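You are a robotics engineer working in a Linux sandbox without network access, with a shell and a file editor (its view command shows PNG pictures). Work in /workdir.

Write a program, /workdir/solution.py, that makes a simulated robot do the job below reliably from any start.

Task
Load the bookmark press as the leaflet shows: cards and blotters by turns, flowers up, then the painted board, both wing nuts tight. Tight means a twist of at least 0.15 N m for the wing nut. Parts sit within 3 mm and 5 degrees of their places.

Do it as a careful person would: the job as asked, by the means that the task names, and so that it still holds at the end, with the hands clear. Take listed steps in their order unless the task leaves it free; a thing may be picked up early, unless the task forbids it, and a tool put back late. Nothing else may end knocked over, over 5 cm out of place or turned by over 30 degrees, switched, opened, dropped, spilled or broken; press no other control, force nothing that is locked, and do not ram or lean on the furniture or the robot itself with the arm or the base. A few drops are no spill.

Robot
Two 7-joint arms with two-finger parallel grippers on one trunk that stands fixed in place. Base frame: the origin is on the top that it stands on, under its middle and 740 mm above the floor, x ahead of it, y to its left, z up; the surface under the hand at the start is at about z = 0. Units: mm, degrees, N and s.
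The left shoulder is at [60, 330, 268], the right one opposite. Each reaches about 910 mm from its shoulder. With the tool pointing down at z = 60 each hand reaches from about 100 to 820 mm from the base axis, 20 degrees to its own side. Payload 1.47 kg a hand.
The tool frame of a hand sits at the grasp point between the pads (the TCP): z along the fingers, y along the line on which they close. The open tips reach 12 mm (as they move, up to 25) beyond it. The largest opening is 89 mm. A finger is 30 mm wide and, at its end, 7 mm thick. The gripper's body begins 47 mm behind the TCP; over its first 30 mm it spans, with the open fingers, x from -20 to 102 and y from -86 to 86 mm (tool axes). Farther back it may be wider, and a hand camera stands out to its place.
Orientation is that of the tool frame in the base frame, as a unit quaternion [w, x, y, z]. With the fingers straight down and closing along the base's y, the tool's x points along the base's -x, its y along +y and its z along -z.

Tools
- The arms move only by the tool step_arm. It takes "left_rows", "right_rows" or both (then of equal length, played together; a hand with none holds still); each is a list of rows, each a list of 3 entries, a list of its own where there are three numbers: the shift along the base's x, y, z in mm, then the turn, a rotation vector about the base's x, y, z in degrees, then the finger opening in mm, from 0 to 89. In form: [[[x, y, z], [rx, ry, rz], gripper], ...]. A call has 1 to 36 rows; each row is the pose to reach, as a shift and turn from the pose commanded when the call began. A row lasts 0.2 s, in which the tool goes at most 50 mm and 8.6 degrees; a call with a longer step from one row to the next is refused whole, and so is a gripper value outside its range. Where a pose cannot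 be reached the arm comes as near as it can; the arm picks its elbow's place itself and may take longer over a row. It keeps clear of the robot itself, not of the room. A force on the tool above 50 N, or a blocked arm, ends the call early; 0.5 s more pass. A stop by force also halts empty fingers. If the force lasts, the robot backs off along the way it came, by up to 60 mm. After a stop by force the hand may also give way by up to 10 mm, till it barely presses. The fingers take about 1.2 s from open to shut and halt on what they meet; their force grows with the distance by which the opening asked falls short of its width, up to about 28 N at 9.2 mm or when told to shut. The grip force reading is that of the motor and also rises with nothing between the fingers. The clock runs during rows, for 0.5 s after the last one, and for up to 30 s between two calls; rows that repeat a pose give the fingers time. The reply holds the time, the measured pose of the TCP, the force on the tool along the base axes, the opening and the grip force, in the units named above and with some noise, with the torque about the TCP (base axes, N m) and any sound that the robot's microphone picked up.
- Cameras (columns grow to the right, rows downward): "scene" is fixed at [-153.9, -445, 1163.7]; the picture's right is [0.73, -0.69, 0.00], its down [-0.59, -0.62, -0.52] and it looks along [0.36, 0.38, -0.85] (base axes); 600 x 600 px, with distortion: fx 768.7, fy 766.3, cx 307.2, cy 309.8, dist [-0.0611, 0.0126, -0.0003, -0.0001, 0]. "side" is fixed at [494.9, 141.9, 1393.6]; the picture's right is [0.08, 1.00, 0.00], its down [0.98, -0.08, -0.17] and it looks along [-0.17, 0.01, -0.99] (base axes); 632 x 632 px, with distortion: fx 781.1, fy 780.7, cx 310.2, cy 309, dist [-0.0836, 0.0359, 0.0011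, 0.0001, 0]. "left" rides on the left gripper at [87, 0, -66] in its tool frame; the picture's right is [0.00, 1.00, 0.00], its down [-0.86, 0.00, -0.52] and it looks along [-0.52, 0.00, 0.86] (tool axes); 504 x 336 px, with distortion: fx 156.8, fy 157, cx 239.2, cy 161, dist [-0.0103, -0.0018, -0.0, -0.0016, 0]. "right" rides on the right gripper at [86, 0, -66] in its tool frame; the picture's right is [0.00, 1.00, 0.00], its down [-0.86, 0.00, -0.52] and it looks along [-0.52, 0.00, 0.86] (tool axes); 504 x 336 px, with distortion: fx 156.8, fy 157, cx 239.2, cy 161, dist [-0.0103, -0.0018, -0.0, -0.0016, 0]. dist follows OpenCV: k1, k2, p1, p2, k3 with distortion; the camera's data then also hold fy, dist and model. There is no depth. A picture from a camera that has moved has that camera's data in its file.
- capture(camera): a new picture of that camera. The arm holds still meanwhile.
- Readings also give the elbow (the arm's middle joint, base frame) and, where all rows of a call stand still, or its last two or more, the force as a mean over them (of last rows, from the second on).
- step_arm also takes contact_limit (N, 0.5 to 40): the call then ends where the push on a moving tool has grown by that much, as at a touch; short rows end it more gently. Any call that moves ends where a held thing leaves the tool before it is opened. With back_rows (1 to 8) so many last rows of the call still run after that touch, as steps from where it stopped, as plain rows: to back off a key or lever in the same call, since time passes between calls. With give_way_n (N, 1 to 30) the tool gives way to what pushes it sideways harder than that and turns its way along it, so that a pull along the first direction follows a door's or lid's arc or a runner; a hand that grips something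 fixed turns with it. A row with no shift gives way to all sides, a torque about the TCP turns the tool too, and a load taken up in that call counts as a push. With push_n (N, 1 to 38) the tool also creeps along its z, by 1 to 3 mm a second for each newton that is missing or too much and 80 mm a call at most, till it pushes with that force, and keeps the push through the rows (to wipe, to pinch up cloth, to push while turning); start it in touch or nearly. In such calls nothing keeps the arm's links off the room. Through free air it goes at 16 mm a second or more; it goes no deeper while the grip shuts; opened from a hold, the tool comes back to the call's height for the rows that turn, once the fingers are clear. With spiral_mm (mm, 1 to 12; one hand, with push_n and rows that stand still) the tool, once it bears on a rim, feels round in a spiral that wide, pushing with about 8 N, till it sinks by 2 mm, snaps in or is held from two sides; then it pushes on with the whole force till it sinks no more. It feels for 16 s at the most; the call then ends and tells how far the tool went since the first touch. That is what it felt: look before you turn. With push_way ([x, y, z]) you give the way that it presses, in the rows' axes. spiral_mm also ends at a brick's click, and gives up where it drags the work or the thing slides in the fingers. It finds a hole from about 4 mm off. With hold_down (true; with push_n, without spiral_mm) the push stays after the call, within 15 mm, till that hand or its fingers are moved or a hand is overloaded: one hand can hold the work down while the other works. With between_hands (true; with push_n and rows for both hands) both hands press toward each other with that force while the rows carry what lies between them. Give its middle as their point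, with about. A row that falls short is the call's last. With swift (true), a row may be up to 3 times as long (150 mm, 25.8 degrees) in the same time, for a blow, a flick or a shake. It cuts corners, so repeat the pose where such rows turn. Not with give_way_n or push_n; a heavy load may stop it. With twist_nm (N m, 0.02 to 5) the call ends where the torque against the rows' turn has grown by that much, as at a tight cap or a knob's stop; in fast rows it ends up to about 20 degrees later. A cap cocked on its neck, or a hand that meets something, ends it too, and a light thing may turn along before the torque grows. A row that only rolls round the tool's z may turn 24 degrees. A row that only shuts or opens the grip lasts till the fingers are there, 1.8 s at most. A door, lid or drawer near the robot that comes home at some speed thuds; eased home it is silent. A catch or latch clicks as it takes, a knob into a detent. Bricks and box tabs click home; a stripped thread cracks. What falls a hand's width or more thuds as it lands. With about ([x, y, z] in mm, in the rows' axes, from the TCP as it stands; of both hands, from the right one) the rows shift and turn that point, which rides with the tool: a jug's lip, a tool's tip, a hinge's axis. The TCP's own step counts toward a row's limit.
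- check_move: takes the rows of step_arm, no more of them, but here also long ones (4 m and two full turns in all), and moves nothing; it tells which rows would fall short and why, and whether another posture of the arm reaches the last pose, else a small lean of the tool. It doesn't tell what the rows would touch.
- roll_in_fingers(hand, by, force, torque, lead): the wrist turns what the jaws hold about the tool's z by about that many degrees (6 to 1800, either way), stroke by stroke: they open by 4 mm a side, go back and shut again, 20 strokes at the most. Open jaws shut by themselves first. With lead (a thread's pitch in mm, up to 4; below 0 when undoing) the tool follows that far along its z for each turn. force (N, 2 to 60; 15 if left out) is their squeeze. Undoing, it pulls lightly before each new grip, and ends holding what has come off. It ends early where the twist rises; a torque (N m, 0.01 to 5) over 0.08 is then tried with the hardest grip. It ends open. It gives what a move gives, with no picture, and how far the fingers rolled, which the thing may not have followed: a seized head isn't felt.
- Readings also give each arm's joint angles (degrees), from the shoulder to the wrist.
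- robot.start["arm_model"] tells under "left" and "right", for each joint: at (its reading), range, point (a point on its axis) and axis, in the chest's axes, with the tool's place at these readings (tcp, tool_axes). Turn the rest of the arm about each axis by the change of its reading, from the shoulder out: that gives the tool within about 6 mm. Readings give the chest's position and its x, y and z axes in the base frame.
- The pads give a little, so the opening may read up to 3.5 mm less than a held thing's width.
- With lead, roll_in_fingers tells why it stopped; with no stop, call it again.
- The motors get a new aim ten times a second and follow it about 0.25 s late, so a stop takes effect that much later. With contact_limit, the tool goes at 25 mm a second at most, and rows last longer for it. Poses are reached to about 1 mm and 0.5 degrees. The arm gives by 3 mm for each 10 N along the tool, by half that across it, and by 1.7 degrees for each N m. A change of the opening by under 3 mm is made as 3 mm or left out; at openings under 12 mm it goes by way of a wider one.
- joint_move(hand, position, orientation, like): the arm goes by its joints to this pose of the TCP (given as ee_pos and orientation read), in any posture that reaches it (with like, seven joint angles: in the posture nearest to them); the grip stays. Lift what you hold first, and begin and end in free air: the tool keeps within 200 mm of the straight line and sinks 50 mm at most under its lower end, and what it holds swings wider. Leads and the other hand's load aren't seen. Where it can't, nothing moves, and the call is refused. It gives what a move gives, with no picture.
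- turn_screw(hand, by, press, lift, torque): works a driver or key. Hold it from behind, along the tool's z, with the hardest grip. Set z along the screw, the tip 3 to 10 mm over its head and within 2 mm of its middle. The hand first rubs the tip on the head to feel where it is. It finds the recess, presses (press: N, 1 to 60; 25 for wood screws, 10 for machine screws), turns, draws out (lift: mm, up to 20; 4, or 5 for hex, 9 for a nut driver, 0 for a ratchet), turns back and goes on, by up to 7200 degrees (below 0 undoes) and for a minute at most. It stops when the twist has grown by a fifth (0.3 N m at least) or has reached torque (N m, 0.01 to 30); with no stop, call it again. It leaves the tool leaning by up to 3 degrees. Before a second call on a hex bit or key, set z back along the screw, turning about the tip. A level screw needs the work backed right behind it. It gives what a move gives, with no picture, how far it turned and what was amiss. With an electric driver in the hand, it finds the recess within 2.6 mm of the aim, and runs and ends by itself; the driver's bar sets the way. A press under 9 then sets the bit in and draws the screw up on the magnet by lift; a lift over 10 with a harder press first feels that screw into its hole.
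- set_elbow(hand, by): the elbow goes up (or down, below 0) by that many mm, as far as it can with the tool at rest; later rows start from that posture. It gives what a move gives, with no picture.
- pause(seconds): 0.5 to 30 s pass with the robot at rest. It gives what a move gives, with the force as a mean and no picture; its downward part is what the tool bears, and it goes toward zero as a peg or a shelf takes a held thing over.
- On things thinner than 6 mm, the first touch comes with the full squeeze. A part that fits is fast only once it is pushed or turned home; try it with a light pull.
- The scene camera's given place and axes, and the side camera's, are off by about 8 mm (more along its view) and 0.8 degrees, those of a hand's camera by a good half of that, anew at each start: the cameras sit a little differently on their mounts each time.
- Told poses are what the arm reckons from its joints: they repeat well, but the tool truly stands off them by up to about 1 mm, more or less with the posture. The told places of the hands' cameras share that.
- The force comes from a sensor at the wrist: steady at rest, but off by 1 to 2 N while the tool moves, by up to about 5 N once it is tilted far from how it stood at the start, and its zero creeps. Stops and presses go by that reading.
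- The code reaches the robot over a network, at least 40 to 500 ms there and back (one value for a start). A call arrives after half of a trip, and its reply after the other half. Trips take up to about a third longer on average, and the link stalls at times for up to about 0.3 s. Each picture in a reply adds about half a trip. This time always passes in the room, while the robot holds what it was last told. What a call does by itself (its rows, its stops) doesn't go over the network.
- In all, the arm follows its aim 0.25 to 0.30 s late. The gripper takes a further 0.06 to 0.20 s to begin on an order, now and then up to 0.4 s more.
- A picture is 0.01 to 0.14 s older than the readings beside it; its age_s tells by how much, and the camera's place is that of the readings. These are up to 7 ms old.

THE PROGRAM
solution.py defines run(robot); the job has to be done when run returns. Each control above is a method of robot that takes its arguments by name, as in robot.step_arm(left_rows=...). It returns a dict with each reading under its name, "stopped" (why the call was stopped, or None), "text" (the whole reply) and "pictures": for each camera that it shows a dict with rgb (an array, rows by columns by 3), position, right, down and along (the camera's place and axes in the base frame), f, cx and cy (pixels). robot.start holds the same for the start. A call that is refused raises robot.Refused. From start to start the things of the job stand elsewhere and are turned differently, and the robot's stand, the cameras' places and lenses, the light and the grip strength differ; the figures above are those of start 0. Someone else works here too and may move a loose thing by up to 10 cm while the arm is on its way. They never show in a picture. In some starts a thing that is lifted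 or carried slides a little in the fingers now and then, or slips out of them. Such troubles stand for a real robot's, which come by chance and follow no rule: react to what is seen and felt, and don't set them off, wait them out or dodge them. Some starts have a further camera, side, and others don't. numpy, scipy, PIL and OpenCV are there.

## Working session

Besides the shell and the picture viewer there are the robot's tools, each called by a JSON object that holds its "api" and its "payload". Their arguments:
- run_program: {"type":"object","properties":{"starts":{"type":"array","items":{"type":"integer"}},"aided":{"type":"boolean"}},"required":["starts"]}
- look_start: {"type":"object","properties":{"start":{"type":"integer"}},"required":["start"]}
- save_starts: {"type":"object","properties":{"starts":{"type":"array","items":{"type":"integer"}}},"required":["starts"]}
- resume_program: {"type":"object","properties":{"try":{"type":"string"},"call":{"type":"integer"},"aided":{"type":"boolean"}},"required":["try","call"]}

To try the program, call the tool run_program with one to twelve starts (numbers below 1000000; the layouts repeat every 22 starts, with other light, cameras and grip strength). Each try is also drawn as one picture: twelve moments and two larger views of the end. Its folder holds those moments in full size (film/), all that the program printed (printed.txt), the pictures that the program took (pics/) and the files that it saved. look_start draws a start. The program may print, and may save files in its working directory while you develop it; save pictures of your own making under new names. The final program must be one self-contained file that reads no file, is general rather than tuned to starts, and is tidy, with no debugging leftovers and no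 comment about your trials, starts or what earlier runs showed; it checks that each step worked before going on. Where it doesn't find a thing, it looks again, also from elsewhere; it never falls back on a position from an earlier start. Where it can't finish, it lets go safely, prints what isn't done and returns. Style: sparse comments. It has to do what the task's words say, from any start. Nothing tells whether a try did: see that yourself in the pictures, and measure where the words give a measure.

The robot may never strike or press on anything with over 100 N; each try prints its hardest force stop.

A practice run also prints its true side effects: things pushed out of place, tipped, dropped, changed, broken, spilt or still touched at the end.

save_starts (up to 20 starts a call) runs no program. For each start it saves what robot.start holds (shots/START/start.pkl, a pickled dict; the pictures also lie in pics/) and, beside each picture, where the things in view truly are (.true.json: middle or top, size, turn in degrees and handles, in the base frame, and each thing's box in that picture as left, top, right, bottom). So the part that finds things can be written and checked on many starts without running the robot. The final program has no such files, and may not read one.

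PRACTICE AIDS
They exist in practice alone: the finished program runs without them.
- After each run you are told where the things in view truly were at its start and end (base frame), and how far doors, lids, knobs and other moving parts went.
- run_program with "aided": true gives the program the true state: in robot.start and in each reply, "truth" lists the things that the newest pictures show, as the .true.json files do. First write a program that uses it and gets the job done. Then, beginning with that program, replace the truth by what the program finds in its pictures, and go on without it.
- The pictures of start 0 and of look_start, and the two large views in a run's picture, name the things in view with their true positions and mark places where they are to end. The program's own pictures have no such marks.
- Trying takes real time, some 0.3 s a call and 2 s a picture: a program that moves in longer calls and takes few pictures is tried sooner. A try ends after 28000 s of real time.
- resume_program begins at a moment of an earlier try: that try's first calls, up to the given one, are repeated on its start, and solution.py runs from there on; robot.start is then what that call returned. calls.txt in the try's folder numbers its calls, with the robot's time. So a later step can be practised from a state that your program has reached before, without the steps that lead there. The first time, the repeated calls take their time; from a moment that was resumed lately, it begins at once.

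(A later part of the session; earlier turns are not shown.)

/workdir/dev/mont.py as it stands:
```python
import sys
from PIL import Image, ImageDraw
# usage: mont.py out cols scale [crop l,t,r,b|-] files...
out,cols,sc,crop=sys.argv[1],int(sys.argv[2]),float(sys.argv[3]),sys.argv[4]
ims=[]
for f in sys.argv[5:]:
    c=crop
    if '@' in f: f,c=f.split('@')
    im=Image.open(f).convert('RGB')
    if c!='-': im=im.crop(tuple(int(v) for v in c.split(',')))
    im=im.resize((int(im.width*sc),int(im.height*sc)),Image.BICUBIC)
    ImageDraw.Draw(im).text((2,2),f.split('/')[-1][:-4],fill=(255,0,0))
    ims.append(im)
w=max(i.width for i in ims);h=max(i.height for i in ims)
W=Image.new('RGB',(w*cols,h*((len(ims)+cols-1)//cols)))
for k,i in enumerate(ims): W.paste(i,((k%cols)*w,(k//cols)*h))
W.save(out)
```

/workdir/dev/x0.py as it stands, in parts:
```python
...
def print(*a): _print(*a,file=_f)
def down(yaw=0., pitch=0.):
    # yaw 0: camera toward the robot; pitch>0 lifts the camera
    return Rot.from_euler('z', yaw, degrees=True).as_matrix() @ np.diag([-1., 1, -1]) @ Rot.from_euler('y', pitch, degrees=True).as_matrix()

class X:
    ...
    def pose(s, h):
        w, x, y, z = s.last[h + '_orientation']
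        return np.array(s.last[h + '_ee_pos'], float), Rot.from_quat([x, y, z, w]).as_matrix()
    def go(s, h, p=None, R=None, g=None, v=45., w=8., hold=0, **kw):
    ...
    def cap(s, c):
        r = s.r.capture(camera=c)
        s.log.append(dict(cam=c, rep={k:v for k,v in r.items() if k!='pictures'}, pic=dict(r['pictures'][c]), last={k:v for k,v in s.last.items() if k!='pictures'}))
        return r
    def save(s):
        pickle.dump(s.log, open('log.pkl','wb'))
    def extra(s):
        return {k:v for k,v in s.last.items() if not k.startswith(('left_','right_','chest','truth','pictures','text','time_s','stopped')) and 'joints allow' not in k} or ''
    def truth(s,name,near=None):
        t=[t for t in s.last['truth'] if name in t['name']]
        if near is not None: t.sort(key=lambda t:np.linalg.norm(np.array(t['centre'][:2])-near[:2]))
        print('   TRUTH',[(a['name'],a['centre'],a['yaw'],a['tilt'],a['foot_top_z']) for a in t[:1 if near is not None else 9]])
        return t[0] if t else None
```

View /workdir/dev/m0.png

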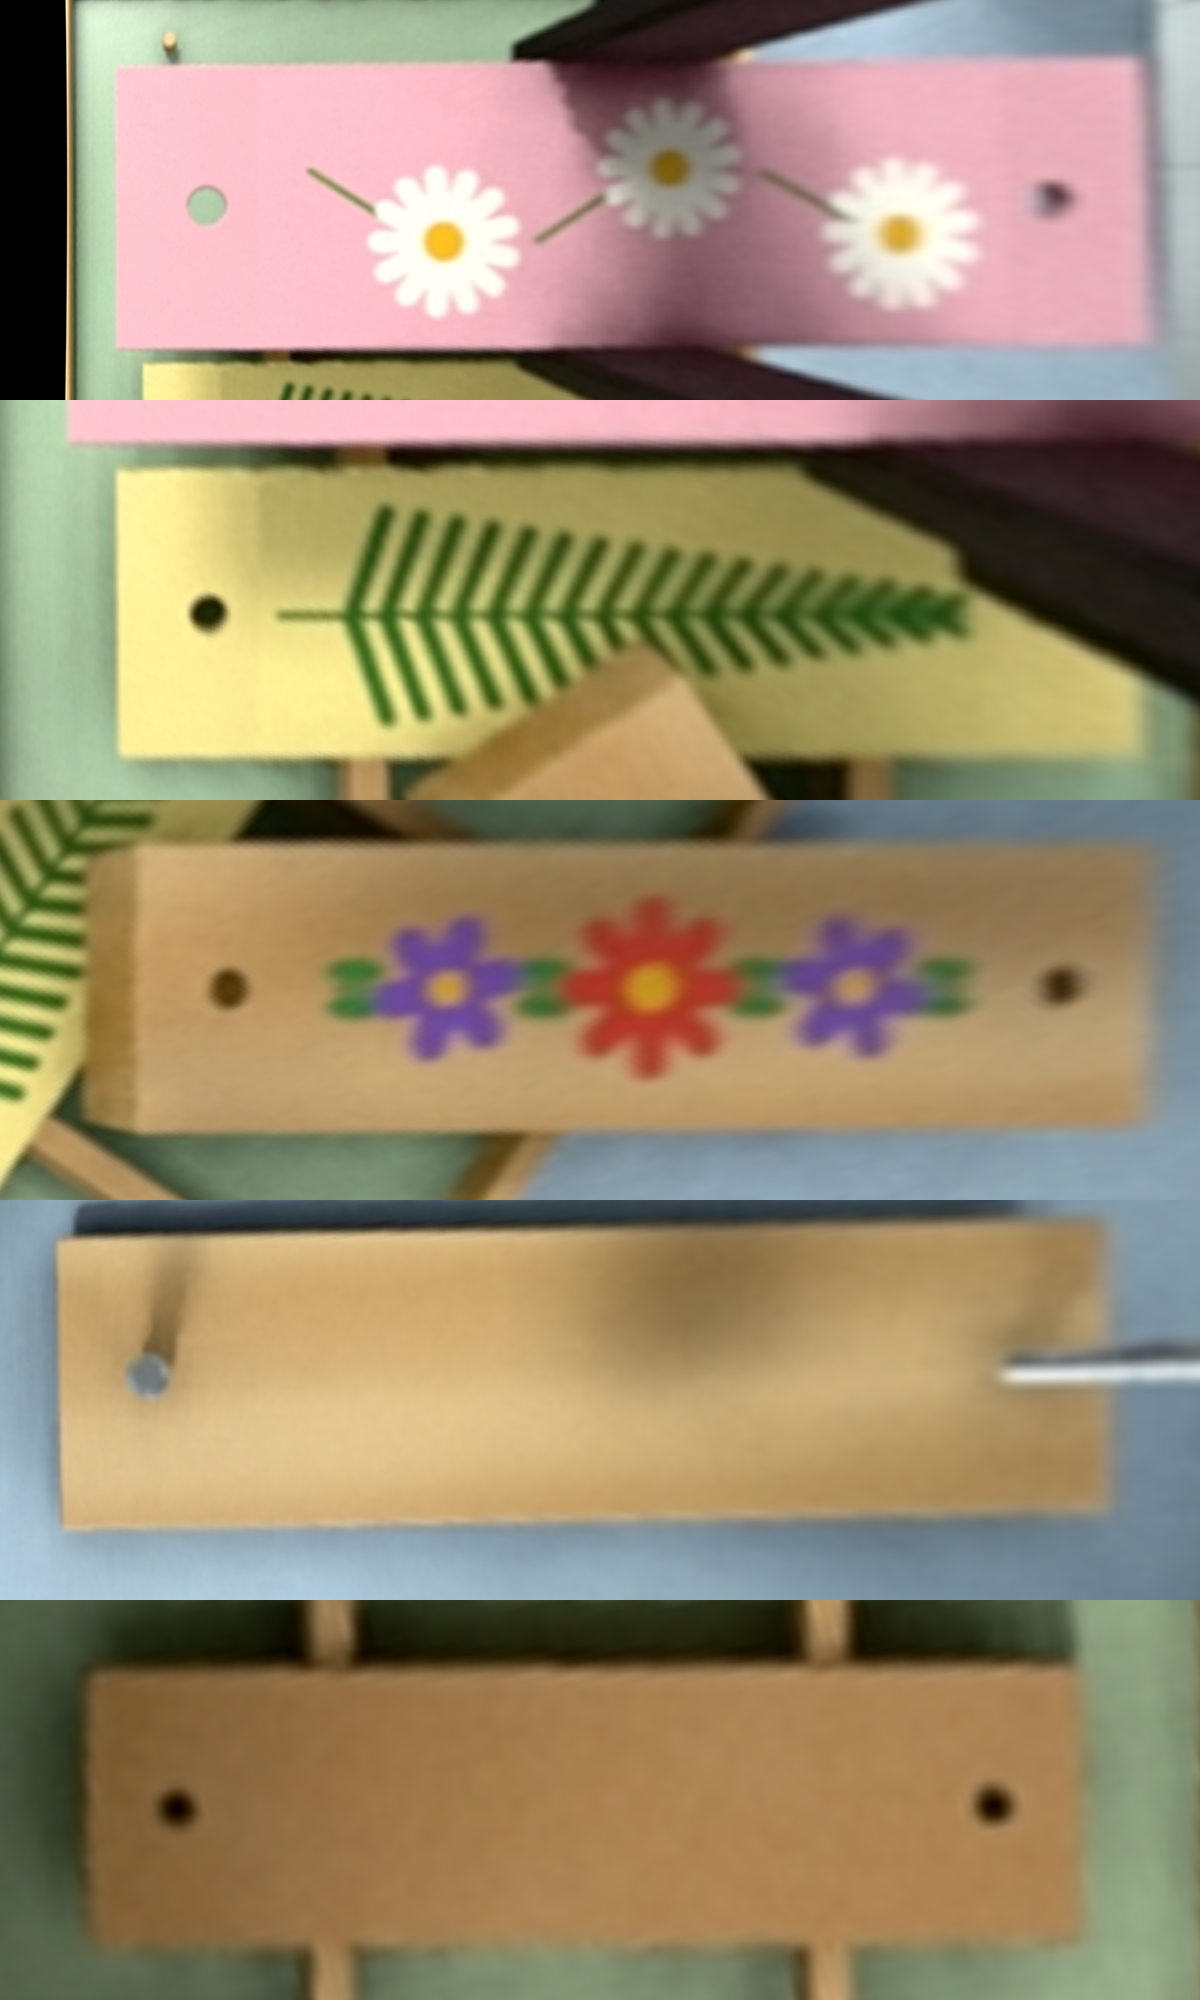

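```bash
cd /workdir; cat dev/x0.py > solution.py; cat >> solution.py <<'E'
def run(robot):
    x=X(robot)
    park={'left':[306,442,150],'right':[293,-200,150]}
    def pick(h,c,yaw,z):
        x.go(h,c+[110],down(yaw),g=72); x.go(h,c+[z]); x.go(h,g=50,hold=2); x.go(h,c+[110])
    def put(h,yaw,z):
        c=[350,131]
        x.go(h,c+[110],down(yaw)); x.go(h,c+[76])
        p=np.array(c+[76.]);x.go(h,2*p-x.pose(h)[0])
        x.cap(h)
        r=x.go(h,x.cmd[h][0]*[1,1,0]+[0,0,z],v=2,contact_limit=4)
        if r[h+'_ee_pos'][2]>58:
            r=x.go(h,hold=3,push_n=4,spiral_mm=3); x.cmd[h]=x.pose(h)
            print(r['text'])
        x.cap(h)
        x.go(h,g=70,hold=2); x.go(h,c+[120]); x.cap(h); x.go(h,park[h])
    x.go('right',[200,100,150],down(-90))
    pick('right',[481,-165],-34,40)
    x.go('right',[330,-400,110],down(0)); x.go('right',[330,-400,30]); x.go('right',[330,-400,15],v=1,contact_limit=4); x.go('right',g=72,hold=2); x.go('right',[330,-400,120])
    pick('left',[222,461],78,34); put('left',64,24)
    pick('right',[293,-130],-90,33); put('right',-116,26)
    pick('left',[306,442],78,34); put('left',64,30)
    pick('right',[379,-130],-90,33); put('right',-116,32)
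    pick('left',[390,423],78,34); put('left',64,36)
    pick('right',[330,-400],0,24); put('right',-116,45)
    x.cap('scene');x.go('right',hold=1); x.truth('')
    x.save()
E
```

```text
(no output)
```

{"api": "resume_program", "payload": {"try": "007_start1", "call": 25, "aided": true}}

```text
start 1: the program ran to its end; ended at 216 s after 99 calls; force stops 0; side effects: none; picture: runs/008_start1/film.png
truly, at the start (base frame, mm): press base middle [350.0, 131.0, 25.0], turned -116.0 degrees; corrugated card middle [222.0, 461.0, 20.0], turned -102.0 degrees; daisy blotter middle [293.0, -130.0, 19.0], turned -90.0 degrees; corrugated card middle [306.0, 442.0, 20.0], turned -102.0 degrees; fern blotter middle [379.0, -130.0, 19.0], turned -90.0 degrees; corrugated card middle [390.0, 423.0, 20.0], turned -102.0 degrees; painted board middle [481.0, -165.0, 25.0], turned -34.0 degrees; wing nut middle [196.0, 147.0, 5.0], turned -19.0 degrees; wing nut middle [145.0, -154.0, 5.0], turned 147.0 degrees; blotter tray middle [355.0, -130.0, 9.0], turned -90.0 degrees; bookmark press leaflet middle [624.0, 148.0, 133.0], turned -90.0 degrees
truly, at the end (base frame, mm): press base middle [353.0, 133.0, 25.0], turned -116.0 degrees; corrugated card middle [353.0, 132.0, 16.0], turned -116.0 degrees; daisy blotter middle [353.0, 132.0, 19.0], turned -116.0 degrees; corrugated card middle [353.0, 132.0, 22.0], turned -116.0 degrees; fern blotter middle [353.0, 133.0, 25.0], turned -116.0 degrees; corrugated card middle [352.0, 132.0, 29.0], turned -116.0 degrees; painted board middle [351.0, 133.0, 48.0], turned -115.0 degrees; wing nut middle [188.0, 126.0, 10.0], turned -19.0 degrees; wing nut middle [145.0, -154.0, 5.0], turned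 147.0 degrees; card tray middle [306.0, 442.0, 9.0], turned -102.0 degrees; blotter tray middle [355.0, -130.0, 9.0], turned -90.0 degrees; bookmark press leaflet middle [624.0, 148.0, 133.0], turned -90.0 degrees
```

```bash
cd /workdir; R=runs/008_start1; grep -vE "^(left_|right_|chest|time_s)|110\.\]|120\.\]|150\.\]|joints allow" $R/out.txt | cut -c1-420 | sed 's/stopped in row.*as much as w\?a\?/STOP/' | grep -E "STOP|\{|TRUTH"; tail -n 1 $R/out.txt; tail -12 $R/calls.txt; python3 dev/mont.py dev/m0.png 3 1.2 - $(ls $R/pics/*right.png | tail -n 3) 
```

```text
right go [ 330. -400.   15.] err [0.  0.1 7.2] [ 0.1 -0.3 -0.1] F [-0.6, -0.4, 0.7] M [0.05, -0.11, 0.02] gap 55.9 16.7 t 47.7 STOPs asked; the 
left go [350.  130.2  24. ] err [ 0.   0.7 11.1] [-0.1  0.2  0.2] F [-0.2, 0.3, 1.0] M [0.01, 0.03, 0.0] gap 55.9 15.3 t 67.8 STOPs asked; the  
right go [349.3 131.3  26. ] err [ 0.7 -0.7 13.2] [0.  0.  0.3] F [0.0, 0.2, 0.4] M [-0.01, 0.02, 0.01] gap 55.9 15.8 t 91.3 STOPs asked; the 
left go [349.8 131.4  30. ] err [ 0.   0.3 11.8] [-0.2  0.   0.2] F [0.0, -0.1, 0.6] M [-0.01, -0.01, 0.0] gap 55.9 16.2 t 113.1 STOPs asked; the  
right go [351.  131.4  32. ] err [-1.  -0.1 32.4] [-0.2 -0.1  0.1] F [0.3, 0.2, 0.0] M [-0.03, 0.04, 0.01] gap 55.9 16.2 t 132.3 STOPs asked; the  
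right go [350.  131.3  64.4] err [  1.6   3.4 -19. ] [ 0.2 -0.1 -1.6] F [-0.7, 0.6, 2.7] M [-0.01, -0.05, 0.12] gap 55.9 15.8 t 151.8  {'the right tool went since the first touch': [1.6, 2.6, 0.0]}
left go [350.2 131.5  36. ] err [ 0.  -0.3 31. ] [0.4 0.1 0.2] F [-0.1, 0.1, 0.9] M [-0.03, 0.03, -0.01] gap 55.9 16.0 t 172.6 STOPs asked; the c 
left go [350.2 131.2  67. ] err [  1.3   1.2 -18.7] [0.5 0.2 0. ] F [-0.2, 0.2, 1.4] M [0.0, 0.01, 0.01] gap 55.9 15.4 t 178.0 stopped in row 4 (left hand): it sank and bears again, or is held from two sides; the comm {'the left tool went since the first touch': [1.2, 1.3, -18.7]}
right go [350.2 130.9  45. ] err [ 0.2 -0.4 28.7] [-0.   0.3  0.6] F [0.1, 0.1, -0.1] M [0.0, 0.01, 0.04] gap 55.9 15.4 t 199.7 STOPs asked; the  
right go [350.4 130.5  73.7] err [ 0.8  2.4 -9.8] [ 2.8 -1.5  0.2] F [0.5, 0.1, 1.1] M [-0.07, 0.04, 0.0] gap 55.9 16.0 t 207.5 stopped in row 4 (right hand): it sank and bears again, or is held from two sides; the com {'the right tool went since the first touch': [0.7, 2.5, -9.9]}
   TRUTH [('press base', [353.0, 133.0, 25.0], -116.0, 0, [0.0, 51.0]), ('corrugated card', [353.0, 132.0, 16.0], -116.0, 0, [14.0, 18.0]), ('daisy blotter', [353.0, 132.0, 19.0], -116.0, 0, [18.0, 20.0]), ('corrugated card', [353.0, 132.0, 22.0], -116.0, 0, [20.0, 24.0]), ('fern blotter', [353.0, 133.0, 25.0], -116.0, 0, [24.0, 27.0]), ('corrugated card', [352.0, 132.0, 29.0], -116.0, 0, [27.0, 31.0]), ('painted boa
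   TRUTH [('press base', [353.0, 133.0, 25.0], -116.0, 0, [0.0, 51.0]), ('corrugated card', [353.0, 132.0, 16.0], -116.0, 0, [14.0, 18.0]), ('daisy blotter', [353.0, 132.0, 19.0], -116.0, 0, [18.0, 20.0]), ('corrugated card', [353.0, 132.0, 22.0], -116.0, 0, [20.0, 24.0]), ('fern blotter', [353.0, 133.0, 25.0], -116.0, 0, [24.0, 27.0]), ('corrugated card', [352.0, 132.0, 29.0], -116.0, 0, [27.0, 31.0]), ('painted board', [351.0, 133.0, 48.0], -115.0, 6, [31.0, 65.0]), ('wing nut', [188.0, 126.0, 10.0], -19.0, 0, [0.0, 19.0]), ('wing nut', [145.0, -154.0, 5.0], 147.0, 113, [-5.0, 15.0])]
113 197.1 s step_arm
114 198.0 s step_arm
115 198.2 s capture
116 199.7 s step_arm
117 207.5 s step_arm
118 207.7 s capture
119 209.5 s step_arm
120 210.6 s step_arm
121 210.7 s capture
122 213.9 s step_arm
123 214.1 s capture
124 216.1 s step_arm
```

View /workdir/dev/m0.png

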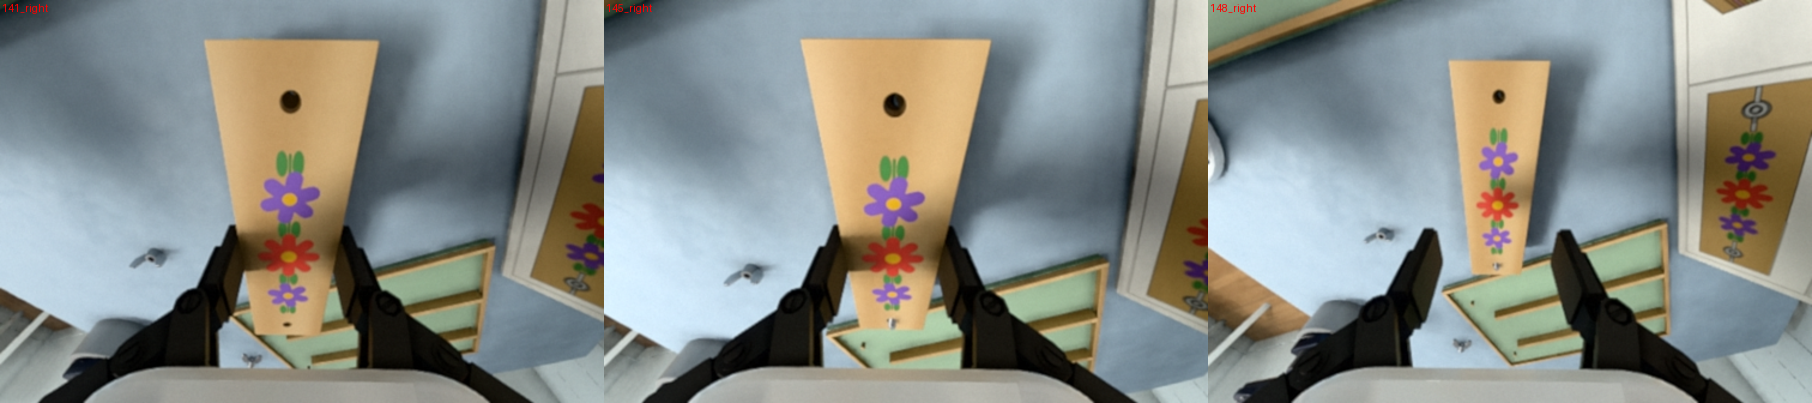

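```bash
cd /workdir; cat dev/x0.py > solution.py; cat >> solution.py <<'E'
def run(robot):
    x=X(robot); h='right'; x.g[h]=50; x.g['left']=70
    def exact(p):
        p=np.array(p,float); x.go(h,p); x.go(h,x.cmd[h][0]+p-x.pose(h)[0]); x.cmd[h]=(p,x.cmd[h][1])
    exact([352.6,132.6,76])
    x.go(h,[352.6,132.6,45],v=2,contact_limit=4)
    x.go(h,g=70,hold=2); x.go(h,[352,132,100]); x.cap(h); x.go(h,hold=1); x.truth('b')
    N=[188,126]
    x.go(h,N+[70],down(-109),g=46); exact(N+[32]); x.go(h,g=30,hold=2); x.go(h,g=46,hold=2); x.go(h,N+[55])
    x.go(h,N+[55],down(-19),g=16); exact(N+[34]); x.cap(h); x.go(h,g=0,hold=3); x.cap(h)
    x.go(h,N+[100]); x.cap(h); x.go(h,hold=1); x.truth('nut',N)
    b=np.array([353,133])+82*np.array([np.cos(np.radians(-116)),np.sin(np.radians(-116))]); b=list(b)
    x.go(h,b+[100]); exact(b+[89]); x.cap(h)
    x.go(h,b+[75],v=.5,contact_limit=3); x.cap(h);x.cap('scene'); x.go(h,hold=1); x.truth('nut',b)
    x.save()
E
```

```text
(no output)
```

{"api": "resume_program", "payload": {"try": "008_start1", "call": 114, "aided": true}}

```text
start 1: the program ran to its end; ended at 231 s after 30 calls; force stops 0; side effects: press nut1 is still touched; picture: runs/009_start1/film.png
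truly, at the start (base frame, mm): press base middle [350.0, 131.0, 25.0], turned -116.0 degrees; corrugated card middle [222.0, 461.0, 20.0], turned -102.0 degrees; daisy blotter middle [293.0, -130.0, 19.0], turned -90.0 degrees; corrugated card middle [306.0, 442.0, 20.0], turned -102.0 degrees; fern blotter middle [379.0, -130.0, 19.0], turned -90.0 degrees; corrugated card middle [390.0, 423.0, 20.0], turned -102.0 degrees; painted board middle [481.0, -165.0, 25.0], turned -34.0 degrees; wing nut middle [196.0, 147.0, 5.0], turned -19.0 degrees; wing nut middle [145.0, -154.0, 5.0], turned 147.0 degrees; blotter tray middle [355.0, -130.0, 9.0], turned -90.0 degrees; bookmark press leaflet middle [624.0, 148.0, 133.0], turned -90.0 degrees
truly, at the end (base frame, mm): press base middle [352.0, 133.0, 25.0], turned -117.0 degrees; corrugated card middle [352.0, 133.0, 16.0], turned -117.0 degrees; daisy blotter middle [352.0, 133.0, 19.0], turned -117.0 degrees; corrugated card middle [352.0, 133.0, 22.0], turned -117.0 degrees; fern blotter middle [352.0, 134.0, 25.0], turned -117.0 degrees; corrugated card middle [352.0, 133.0, 29.0], turned -116.0 degrees; painted board middle [354.0, 133.0, 48.0], turned -115.0 degrees; wing nut middle [318.0, 61.0, 73.0], turned -19.0 degrees; wing nut middle [145.0, -154.0, 5.0], turned 147.0 degrees; card tray middle [306.0, 442.0, 9.0], turned -102.0 degrees; blotter tray middle [355.0, -130.0, 9.0], turned -90.0 degrees; bookmark press leaflet middle [624.0, 148.0, 133.0], turned -90.0 degrees
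```

```bash
cd /workdir; head -8 runs/009_start1/out.txt | cut -c1-150; sed -i 's/    exact(\[352.6,132.6,76\])/    x.go(h,R=down(-117.4)); exact([352.3,133,76])/; s/\[352.6,132.6,45\]/[352.3,133,45]/; s/np.array(\[353,133\])/np.array([352.3,133])/; s/np.radians(-116)/np.radians(-116.8)/g' solution.py
```

```text
right go [352.6 132.6  76. ] err [-0.6  0.3 -0.1] [-0.2  0.   0. ] F [0.2, -0.3, -1.2] M [0.05, 0.03, 0.01] gap 55.9 16.0 t 198.9  
right go [353.2 132.3  76.1] err [-0.2  0.1  0.7] [-0.2  0.   0. ] F [0.2, -0.2, -1.2] M [0.02, 0.04, 0.01] gap 55.9 15.7 t 199.8  
right go [352.6 132.6  45. ] err [ 1.1  0.9 19.1] [-0.2  0.   0.1] F [0.3, 0.5, 0.9] M [-0.01, 0.01, 0.02] gap 55.9 15.9 t 202.3 stopped in row 9 (rig
right go [353.7 133.5  64.1] err [-0.6 -0.7  0. ] [0. 0. 0.] F [0.0, -0.3, -0.3] M [0.04, -0.01, 0.01] gap 69.6 0.0 t 204.0  
right go [352. 132. 100.] err [-0.6 -1.2 -0.3] [ 0.2 -0.  -0. ] F [0.1, -0.4, 0.0] M [0.05, 0.02, 0.0] gap 69.6 0.1 t 204.9  
right go [352. 132. 100.] err [-0.9 -0.7 -0.2] [-0.   0.  -0.1] F [0.1, -0.1, -0.1] M [0.02, 0.02, 0.01] gap 69.6 0.1 t 206.2  
   TRUTH [('press base', [351.0, 133.0, 25.0], -117.0, 0, [0.0, 51.0]), ('daisy blotter', [352.0, 132.0, 19.0], -117.0, 0, [18.0, 20.0]), ('fern blott
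right go [188. 126.  70.] err [-0.7 -0.7  0. ] [ 0.2  0.1 -0.1] F [0.4, 0.2, 0.1] M [-0.02, 0.06, 0.0] gap 45.5 0.1 t 207.8  
```

{"api": "resume_program", "payload": {"try": "008_start1", "call": 114, "aided": true}}

```text
start 1: the program ran to its end; ended at 236 s after 31 calls; force stops 0; side effects: press nut1 is still touched; picture: runs/010_start1/film.png
truly, at the start (base frame, mm): press base middle [350.0, 131.0, 25.0], turned -116.0 degrees; corrugated card middle [222.0, 461.0, 20.0], turned -102.0 degrees; daisy blotter middle [293.0, -130.0, 19.0], turned -90.0 degrees; corrugated card middle [306.0, 442.0, 20.0], turned -102.0 degrees; fern blotter middle [379.0, -130.0, 19.0], turned -90.0 degrees; corrugated card middle [390.0, 423.0, 20.0], turned -102.0 degrees; painted board middle [481.0, -165.0, 25.0], turned -34.0 degrees; wing nut middle [196.0, 147.0, 5.0], turned -19.0 degrees; wing nut middle [145.0, -154.0, 5.0], turned 147.0 degrees; blotter tray middle [355.0, -130.0, 9.0], turned -90.0 degrees; bookmark press leaflet middle [624.0, 148.0, 133.0], turned -90.0 degrees
truly, at the end (base frame, mm): press base middle [352.0, 133.0, 25.0], turned -117.0 degrees; corrugated card middle [353.0, 133.0, 16.0], turned -117.0 degrees; daisy blotter middle [353.0, 133.0, 19.0], turned -117.0 degrees; corrugated card middle [353.0, 133.0, 22.0], turned -117.0 degrees; fern blotter middle [352.0, 134.0, 25.0], turned -117.0 degrees; corrugated card middle [352.0, 133.0, 29.0], turned -117.0 degrees; painted board middle [352.0, 133.0, 37.0], turned -117.0 degrees; wing nut middle [315.0, 60.0, 58.0], turned -19.0 degrees; wing nut middle [145.0, -154.0, 5.0], turned 147.0 degrees; card tray middle [306.0, 442.0, 9.0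], turned -102.0 degrees; blotter tray middle [355.0, -130.0, 9.0], turned -90.0 degrees; bookmark press leaflet middle [624.0, 148.0, 133.0], turned -90.0 degrees
```

```bash
cd /workdir; R=runs/010_start1; tail -n 14 $R/out.txt | cut -c1-180; tail -n 5 $R/calls.txt; cat dev/x0.py > solution.py; cat >> solution.py <<'E'
def run(robot):
    x=X(robot); h='right'; x.g[h]=0; x.g['left']=70
    b=[315,60]
    for k in range(8):
        r=robot.roll_in_fingers(hand=h,by=[90,180,360,720,720,720,720,720][k],torque=.2,lead=1.0); x.last=r
        print(r['time_s'],r['stopped'],x.extra(),r[h+'_ee_pos'],r[h+'_joint angles'],r[h+'_finger_gap'],r[h+'_ft_force'],r[h+'_moment'])
        x.truth('nut',b);x.truth('base'); x.cap(h)
    print(r['text'])
E
```

```text
right go [188. 126.  55.] err [-1.  -0.7 -0.5] [ 0.2 -0.   0.2] F [0.2, -0.1, -0.2] M [0.02, 0.03, 0.0] gap 45.9 0.0 t 216.6  
right go [188. 126.  55.] err [-0.9  0.1 -0.1] [ 0.3 -0.1 -0. ] F [0.2, -0.2, 0.2] M [0.03, 0.03, 0.01] gap 15.9 0.0 t 219.8  
right go [188. 126.  34.] err [-1.   0.  -0.3] [ 0.2 -0.  -0.1] F [0.0, -0.2, -0.3] M [0.02, 0.0, 0.0] gap 15.9 0.0 t 220.8  
right go [189.  126.   34.3] err [-0.9 -0.3 -0.1] [ 0.3 -0.1 -0.1] F [0.2, -0.2, -0.1] M [0.03, 0.02, 0.01] gap 15.9 0.0 t 221.7  
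right go [188. 126.  34.] err [ 0.  -0.3  0.1] [ 0.3 -0.1 -0.1] F [0.2, 0.1, 0.0] M [-0.02, 0.04, 0.01] gap 3.0 24.0 t 224.1  
right go [188. 126. 100.] err [-0.3 -0.1  0.9] [ 0.3 -0.1 -0.1] F [0.2, 0.1, -0.1] M [0.0, 0.02, 0.01] gap 3.0 23.9 t 225.6  
right go [188. 126. 100.] err [-0.2 -0.3  0.4] [ 0.3 -0.1 -0.1] F [0.0, 0.0, 0.0] M [0.0, 0.0, 0.0] gap 3.0 24.4 t 227.0  
   TRUTH [('wing nut', [187.0, 126.0, 76.0], -19.0, 0, [66.0, 85.0])]
right go [315.3  59.8 100. ] err [-0.  -0.5  0.3] [ 0.4  0.1 -0.1] F [0.3, 0.1, -0.5] M [-0.02, 0.04, 0.01] gap 3.0 24.5 t 228.5  
right go [315.3  59.8  89. ] err [ 0.1 -0.2  0.6] [ 0.3 -0.1 -0.1] F [0.1, 0.0, 0.3] M [0.01, 0.0, 0.01] gap 3.0 24.0 t 229.4  
right go [315.3  60.   88.4] err [-0.1 -0.5  0.8] [ 0.3 -0.1 -0.1] F [0.0, -0.1, -0.2] M [0.03, -0.01, 0.01] gap 3.0 24.6 t 230.3  
right go [315.3  59.8  75. ] err [0.3 0.1 7.7] [ 0.3 -0.1 -0.1] F [0.1, -0.1, 0.0] M [-0.01, 0.01, 0.01] gap 3.0 24.0 t 234.2 stopped in row 15 (right hand): the force on the tool 
right go [315.6  59.9  82.7] err [0. 0. 0.] [0. 0. 0.] F [0.0, 0.4, 0.0] M [-0.06, 0.0, 0.01] gap 3.0 24.6 t 235.8  
   TRUTH [('wing nut', [315.0, 60.0, 58.0], -19.0, 0, [49.0, 68.0])]
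141 230.4 s capture
142 234.2 s step_arm
143 234.4 s capture
144 234.6 s capture
145 235.8 s step_arm
```

{"api": "resume_program", "payload": {"try": "010_start1", "call": 145, "aided": true}}

```text
start 1: the program ran to its end; ended at 589 s after 16 calls; force stops 0; side effects: none; picture: runs/011_start1/film.png
truly, at the start (base frame, mm): press base middle [350.0, 131.0, 25.0], turned -116.0 degrees; corrugated card middle [222.0, 461.0, 20.0], turned -102.0 degrees; daisy blotter middle [293.0, -130.0, 19.0], turned -90.0 degrees; corrugated card middle [306.0, 442.0, 20.0], turned -102.0 degrees; fern blotter middle [379.0, -130.0, 19.0], turned -90.0 degrees; corrugated card middle [390.0, 423.0, 20.0], turned -102.0 degrees; painted board middle [481.0, -165.0, 25.0], turned -34.0 degrees; wing nut middle [196.0, 147.0, 5.0], turned -19.0 degrees; wing nut middle [145.0, -154.0, 5.0], turned 147.0 degrees; blotter tray middle [355.0, -130.0, 9.0], turned -90.0 degrees; bookmark press leaflet middle [624.0, 148.0, 133.0], turned -90.0 degrees
truly, at the end (base frame, mm): corrugated card middle [398.0, 53.0, 22.0], turned 165.0 degrees; fern blotter middle [399.0, 53.0, 26.0], turned 165.0 degrees; corrugated card middle [399.0, 53.0, 29.0], turned 165.0 degrees; painted board middle [399.0, 53.0, 37.0], turned 165.0 degrees; wing nut middle [319.0, 75.0, 52.0], turned -112.0 degrees; wing nut middle [145.0, -154.0, 5.0], turned 147.0 degrees; card tray middle [306.0, 442.0, 9.0], turned -102.0 degrees; blotter tray middle [355.0, -133.0, 9.0], turned -91.0 degrees; bookmark press leaflet middle [624.0, 148.0, 133.0], turned -90.0 degrees
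```

```bash
cd /workdir; R=runs/011_start1; head -n 24 $R/out.txt | cut -c1-420; tail -n 4 $R/out.txt; python3 dev/mont.py dev/m0.png 3 3 170,110,340,260 runs/010_start1/pics/{168,173,175}_right.png $(ls $R/pics/*right.png | tail -n 8 | sed -n '1p;4p;6p') || ls runs/010_start1/pics/*.png
```

```text
243.3 None {'fingers rolled': 90.0, 'strokes': 2} [314.9, 59.9, 82.5] [64.6, 12.0, -7.9, 128.5, 2.8, 39.5, -16.3] 12.9 [-0.1, -0.2, 0.3] [0.04, -0.02, 0.01]
   TRUTH [('wing nut', [316.0, 60.0, 58.0], -109.0, 0, [49.0, 68.0])]
   TRUTH [('press base', [353.0, 133.0, 25.0], -117.0, 0, [0.0, 51.0])]
252.5 None {'fingers rolled': 180.0, 'strokes': 2} [315.5, 60.4, 82.1] [67.9, 12.4, -11.3, 128.3, 4.1, 39.8, 162.6] 12.9 [0.1, 0.1, 0.3] [-0.02, 0.02, 0.01]
   TRUTH [('wing nut', [316.0, 60.0, 58.0], 71.0, 0, [48.0, 67.0])]
   TRUTH [('press base', [353.0, 133.0, 25.0], -117.0, 0, [0.0, 51.0])]
296.1 None {'fingers rolled': 360.0, 'strokes': 4} [315.4, 60.3, 82.4] [37.8, 12.4, 19.1, 129.0, -6.0, 38.8, -10.2] 12.9 [0.3, -0.4, 0.1] [0.06, 0.03, 0.01]
   TRUTH [('wing nut', [316.0, 60.0, 58.0], -108.0, 0, [49.0, 68.0])]
   TRUTH [('press base', [353.0, 133.0, 25.0], -117.0, 0, [0.0, 51.0])]
361.3 None {'fingers rolled': 720.0, 'strokes': 6} [315.5, 60.5, 82.5] [31.2, 13.0, 25.7, 128.8, -8.5, 39.1, -8.1] 12.9 [0.1, -0.2, -0.4] [0.03, 0.02, -0.01]
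   TRUTH [('wing nut', [316.0, 63.0, 58.0], -109.0, 0, [49.0, 68.0])]
   TRUTH [('press base', [355.0, 135.0, 25.0], -119.0, 0, [0.0, 51.0])]
428.6 None {'fingers rolled': 720.0, 'strokes': 8} [315.3, 61.1, 83.8] [28.9, 12.8, 28.0, 129.3, -8.7, 38.5, -8.0] 12.9 [0.1, 0.0, -0.2] [0.0, 0.02, 0.01]
   TRUTH [('wing nut', [319.0, 72.0, 57.0], -109.0, 0, [48.0, 67.0])]
   TRUTH [('press base', [361.0, 142.0, 25.0], -121.0, 0, [0.0, 51.0])]
489.4 None {'fingers rolled': 720.0, 'strokes': 8} [314.9, 62.3, 81.5] [28.3, 13.3, 28.7, 129.3, -9.3, 38.0, -7.8] 12.9 [0.3, -0.2, 0.1] [0.04, 0.05, -0.01]
   TRUTH [('wing nut', [319.0, 75.0, 55.0], -108.0, 0, [46.0, 65.0])]
   TRUTH [('press base', [382.0, 127.0, 25.0], -140.0, 0, [0.0, 51.0])]
540.4 None {'fingers rolled': 720.0, 'strokes': 6} [314.2, 61.5, 79.0] [28.3, 13.3, 28.5, 129.9, -9.2, 37.1, -7.7] 12.9 [0.3, -0.1, 0.1] [0.02, 0.04, 0.0]
   TRUTH [('wing nut', [318.0, 75.0, 53.0], -108.0, 0, [44.0, 63.0])]
   TRUTH [('press base', [394.0, 107.0, 25.0], -157.0, 0, [0.0, 51.0])]
588.7 it turns too hard, or the strokes slip, at about 0.16 N m {'fingers rolled': 480.0, 'strokes': 7} [313.2, 60.6, 86.0] [38.8, 11.6, 18.3, 129.3, -5.7, 39.0, 66.7] 12.9 [0.0, -0.2, -0.2] [0.03, 0.0, 0.0]
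   TRUTH [('wing nut', [319.0, 75.0, 52.0], -112.0, 0, [43.0, 62.0])]
   TRUTH [('press base', [398.0, 53.0, 25.0], 165.0, 0, [0.0, 51.0])]
chest axes: [[1.0, 0.0, 0.0], [0.0, 1.0, 0.0], [0.0, 0.0, 1.0]]
fingers rolled: 480.0
strokes: 7
stopped: it turns too hard, or the strokes slip, at about 0.16 N m
runs/010_start1/pics/150_right.png
runs/010_start1/pics/163_right.png
runs/010_start1/pics/165_right.png
runs/010_start1/pics/167_right.png
runs/010_start1/pics/172_right.png
runs/010_start1/pics/175_right.png
runs/010_start1/pics/176_scene.pngTraceback (most recent call last):
  File "/workdir/dev/mont.py", line 9, in <module>
    im=Image.open(f).convert('RGB')
       ~~~~~~~~~~^^^
    fp = builtins.open(filename, "rb")
FileNotFoundError: [Errno 2] No such file or directory: 'runs/010_start1/pics/168_right.png'
```

```bash
cd /workdir; cat dev/x0.py > solution.py; cat >> solution.py <<'E'
def run(robot):
    x=X(robot); h='right'; x.g[h]=0; x.g['left']=70
    b=[315,60]
    def st(rows,**k):
        t=time.time()
        r=x.last=robot.step_arm(right_rows=rows,**k)
        print(r['time_s'],round(time.time()-t,1),(r['stopped'] or '')[:100],x.extra(),r[h+'_ee_pos'],r[h+'_joint angles'][6],r[h+'_finger_gap'],r[h+'_ft_force'],r[h+'_moment'])
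        return r
    Z=[0,0,0]
    for k in range(22):
        r=st([[Z,[0,0,-20*i],0] for i in range(0,10)],push_n=6 if k<3 else 12,twist_nm=.12)
        t=[t for t in r['truth'] if 'nut' in t['name'] and t['centre'][2]>30 or 'base' in t['name'] or 'board' in t['name']]
        print('     ',[(a['centre'],a['yaw'],a['tilt']) for a in t])
        if r['stopped']: break
        x.cmd[h]=x.pose(h)
        st([[Z,Z,44]]+[[Z,[0,0,20*i],44] for i in range(1,10)]+[[Z,[0,0,180],44]]*2+[[Z,[0,0,180],0]])
    x.cap(h)
    for k in range(8):
        r=st([[Z,[0,0,-2*i],0] for i in range(0,6)]+[[Z,[0,0,-10],0]]*3,push_n=20)
        t=[t for t in r['truth'] if 'nut' in t['name'] and t['centre'][2]>30 or 'base' in t['name'] or 'board' in t['name']]
        print('     ',[(a['centre'],a['yaw'],a['tilt']) for a in t])
        if r[h+'_moment'][2]>.5: break
E
```

```text
(no output)
```

{"api": "resume_program", "payload": {"try": "010_start1", "call": 145, "aided": true}}

```text
start 1: the program ran to its end; ended at 291 s after 18 calls; force stops 0; side effects: press board is still touched; press nut1 is still touched; picture: runs/012_start1/film.png
truly, at the start (base frame, mm): press base middle [350.0, 131.0, 25.0], turned -116.0 degrees; corrugated card middle [222.0, 461.0, 20.0], turned -102.0 degrees; daisy blotter middle [293.0, -130.0, 19.0], turned -90.0 degrees; corrugated card middle [306.0, 442.0, 20.0], turned -102.0 degrees; fern blotter middle [379.0, -130.0, 19.0], turned -90.0 degrees; corrugated card middle [390.0, 423.0, 20.0], turned -102.0 degrees; painted board middle [481.0, -165.0, 25.0], turned -34.0 degrees; wing nut middle [196.0, 147.0, 5.0], turned -19.0 degrees; wing nut middle [145.0, -154.0, 5.0], turned 147.0 degrees; blotter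 tray middle [355.0, -130.0, 9.0], turned -90.0 degrees; bookmark press leaflet middle [624.0, 148.0, 133.0], turned -90.0 degrees
truly, at the end (base frame, mm): press base middle [354.0, 139.0, 25.0], turned -116.0 degrees; corrugated card middle [355.0, 139.0, 16.0], turned -116.0 degrees; daisy blotter middle [355.0, 139.0, 19.0], turned -116.0 degrees; corrugated card middle [355.0, 139.0, 22.0], turned -116.0 degrees; fern blotter middle [355.0, 140.0, 25.0], turned -117.0 degrees; corrugated card middle [355.0, 139.0, 29.0], turned -117.0 degrees; painted board middle [355.0, 140.0, 36.0], turned -117.0 degrees; wing nut middle [318.0, 66.0, 56.0], turned 149.0 degrees; wing nut middle [145.0, -154.0, 5.0], turned 147.0 degrees; card tray middle [306.0, 442.0, 9.0], turned -102.0 degrees; blotter tray middle [355.0, -130.0, 9.0], turned -90.0 degrees; bookmark press leaflet middle [624.0, 148.0, 133.0], turned -90.0 degrees
```

```bash
cd /workdir; cut -c1-260 runs/012_start1/out.txt
```

```text
238.5 8.6   [315.2, 61.4, 82.3] 66.1 3.3 [-0.8, 0.9, 3.8] [0.01, 0.01, 0.03]
      [([353.0, 134.0, 25.0], -117.0, 0), ([352.0, 134.0, 37.0], -117.0, 0), ([316.0, 61.0, 58.0], 161.0, 0)]
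243.6 5.3   [315.6, 59.9, 80.2] -107.5 11.1 [0.2, 0.1, 0.7] [-0.01, 0.02, 0.01]
246.2 9.6   [315.3, 60.2, 79.5] 68.0 11.1 [-1.6, -2.8, 6.8] [-0.05, 0.03, 0.03]
      [([352.0, 133.0, 25.0], -117.0, 0), ([352.0, 133.0, 37.0], -117.0, 0), ([315.0, 60.0, 57.0], -19.0, 0)]
251.3 7.2   [315.4, 59.9, 76.7] -105.5 12.9 [0.5, 0.1, -0.1] [0.03, 0.04, 0.02]
254.0 7.8   [315.5, 60.1, 76.2] 70.1 12.9 [-1.8, -3.0, 6.4] [-0.1, 0.04, 0.02]
      [([352.0, 133.0, 25.0], -117.0, 0), ([352.0, 133.0, 37.0], -117.0, 0), ([315.0, 60.0, 57.0], 161.0, 0)]
259.2 6.2   [315.4, 59.9, 72.9] -103.8 14.1 [0.8, 0.4, -0.2] [0.01, 0.06, 0.02]
261.9 8.6   [315.8, 60.4, 72.4] 71.5 14.1 [-2.3, -3.4, 11.9] [-0.16, 0.06, 0.03]
      [([353.0, 134.0, 25.0], -117.0, 0), ([353.0, 133.0, 36.0], -117.0, 0), ([316.0, 61.0, 56.0], -18.0, 0)]
266.8 12.9   [315.6, 61.3, 67.8] -102.0 14.1 [0.8, 0.4, 3.3] [0.0, -0.01, 0.01]
270.2 16.9 stopped in row 8 (right hand): the torque grew by the amount asked; the commanded pose is now the me  [315.5, 61.6, 67.6] 8.2 14.1 [0.5, -0.3, 1.3] [0.01, 0.1, -0.02]
      [([351.0, 136.0, 25.0], -116.0, 0), ([351.0, 137.0, 37.0], -116.0, 0), ([315.0, 62.0, 56.0], -132.0, 0)]
273.0 10.1   [316.4, 63.1, 67.3] 17.7 14.1 [-3.3, -5.3, 19.2] [-0.22, 0.18, 0.1]
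      [([352.0, 138.0, 37.0], -116.0, 0), ([317.0, 63.0, 56.0], -142.0, 0)]
275.5 10.6   [316.7, 63.6, 67.3] 27.3 14.1 [-3.4, -5.7, 19.5] [-0.2, 0.13, 0.09]
      [([353.0, 139.0, 36.0], -117.0, 0), ([317.0, 64.0, 56.0], -152.0, 0)]
278.0 10.3   [316.9, 64.0, 67.4] 36.8 14.1 [-1.9, -4.0, 18.3] [-0.19, 0.14, 0.12]
      [([353.0, 139.0, 37.0], -117.0, 0), ([317.0, 64.0, 56.0], -162.0, 0)]
280.5 9.5   [317.1, 64.5, 67.4] 46.3 14.1 [-3.3, -5.2, 20.5] [-0.08, 0.09, 0.11]
      [([354.0, 139.0, 37.0], -117.0, 0), ([317.0, 65.0, 56.0], -172.0, 0)]
283.0 8.9   [317.3, 65.0, 67.0] 55.7 14.1 [-1.5, -3.5, 19.0] [-0.1, 0.15, 0.14]
      [([354.0, 140.0, 37.0], -117.0, 0), ([317.0, 65.0, 56.0], 179.0, 0)]
285.5 9.1   [317.4, 65.3, 67.0] 65.4 14.1 [-1.8, -3.8, 19.3] [-0.11, 0.08, 0.17]
      [([354.0, 140.0, 36.0], -117.0, 0), ([318.0, 65.0, 56.0], 168.0, 0)]
288.1 9.2   [317.7, 65.7, 67.4] 75.3 14.1 [-2.7, -4.5, 21.3] [-0.12, 0.09, 0.17]
      [([354.0, 140.0, 36.0], -117.0, 0), ([318.0, 66.0, 56.0], 158.0, 0)]
290.6 11.0   [317.7, 65.9, 67.4] 84.5 14.1 [-1.1, -2.3, 20.4] [-0.16, 0.13, 0.2]
      [([355.0, 140.0, 36.0], -117.0, 0), ([318.0, 66.0, 56.0], 149.0, 0)]
```

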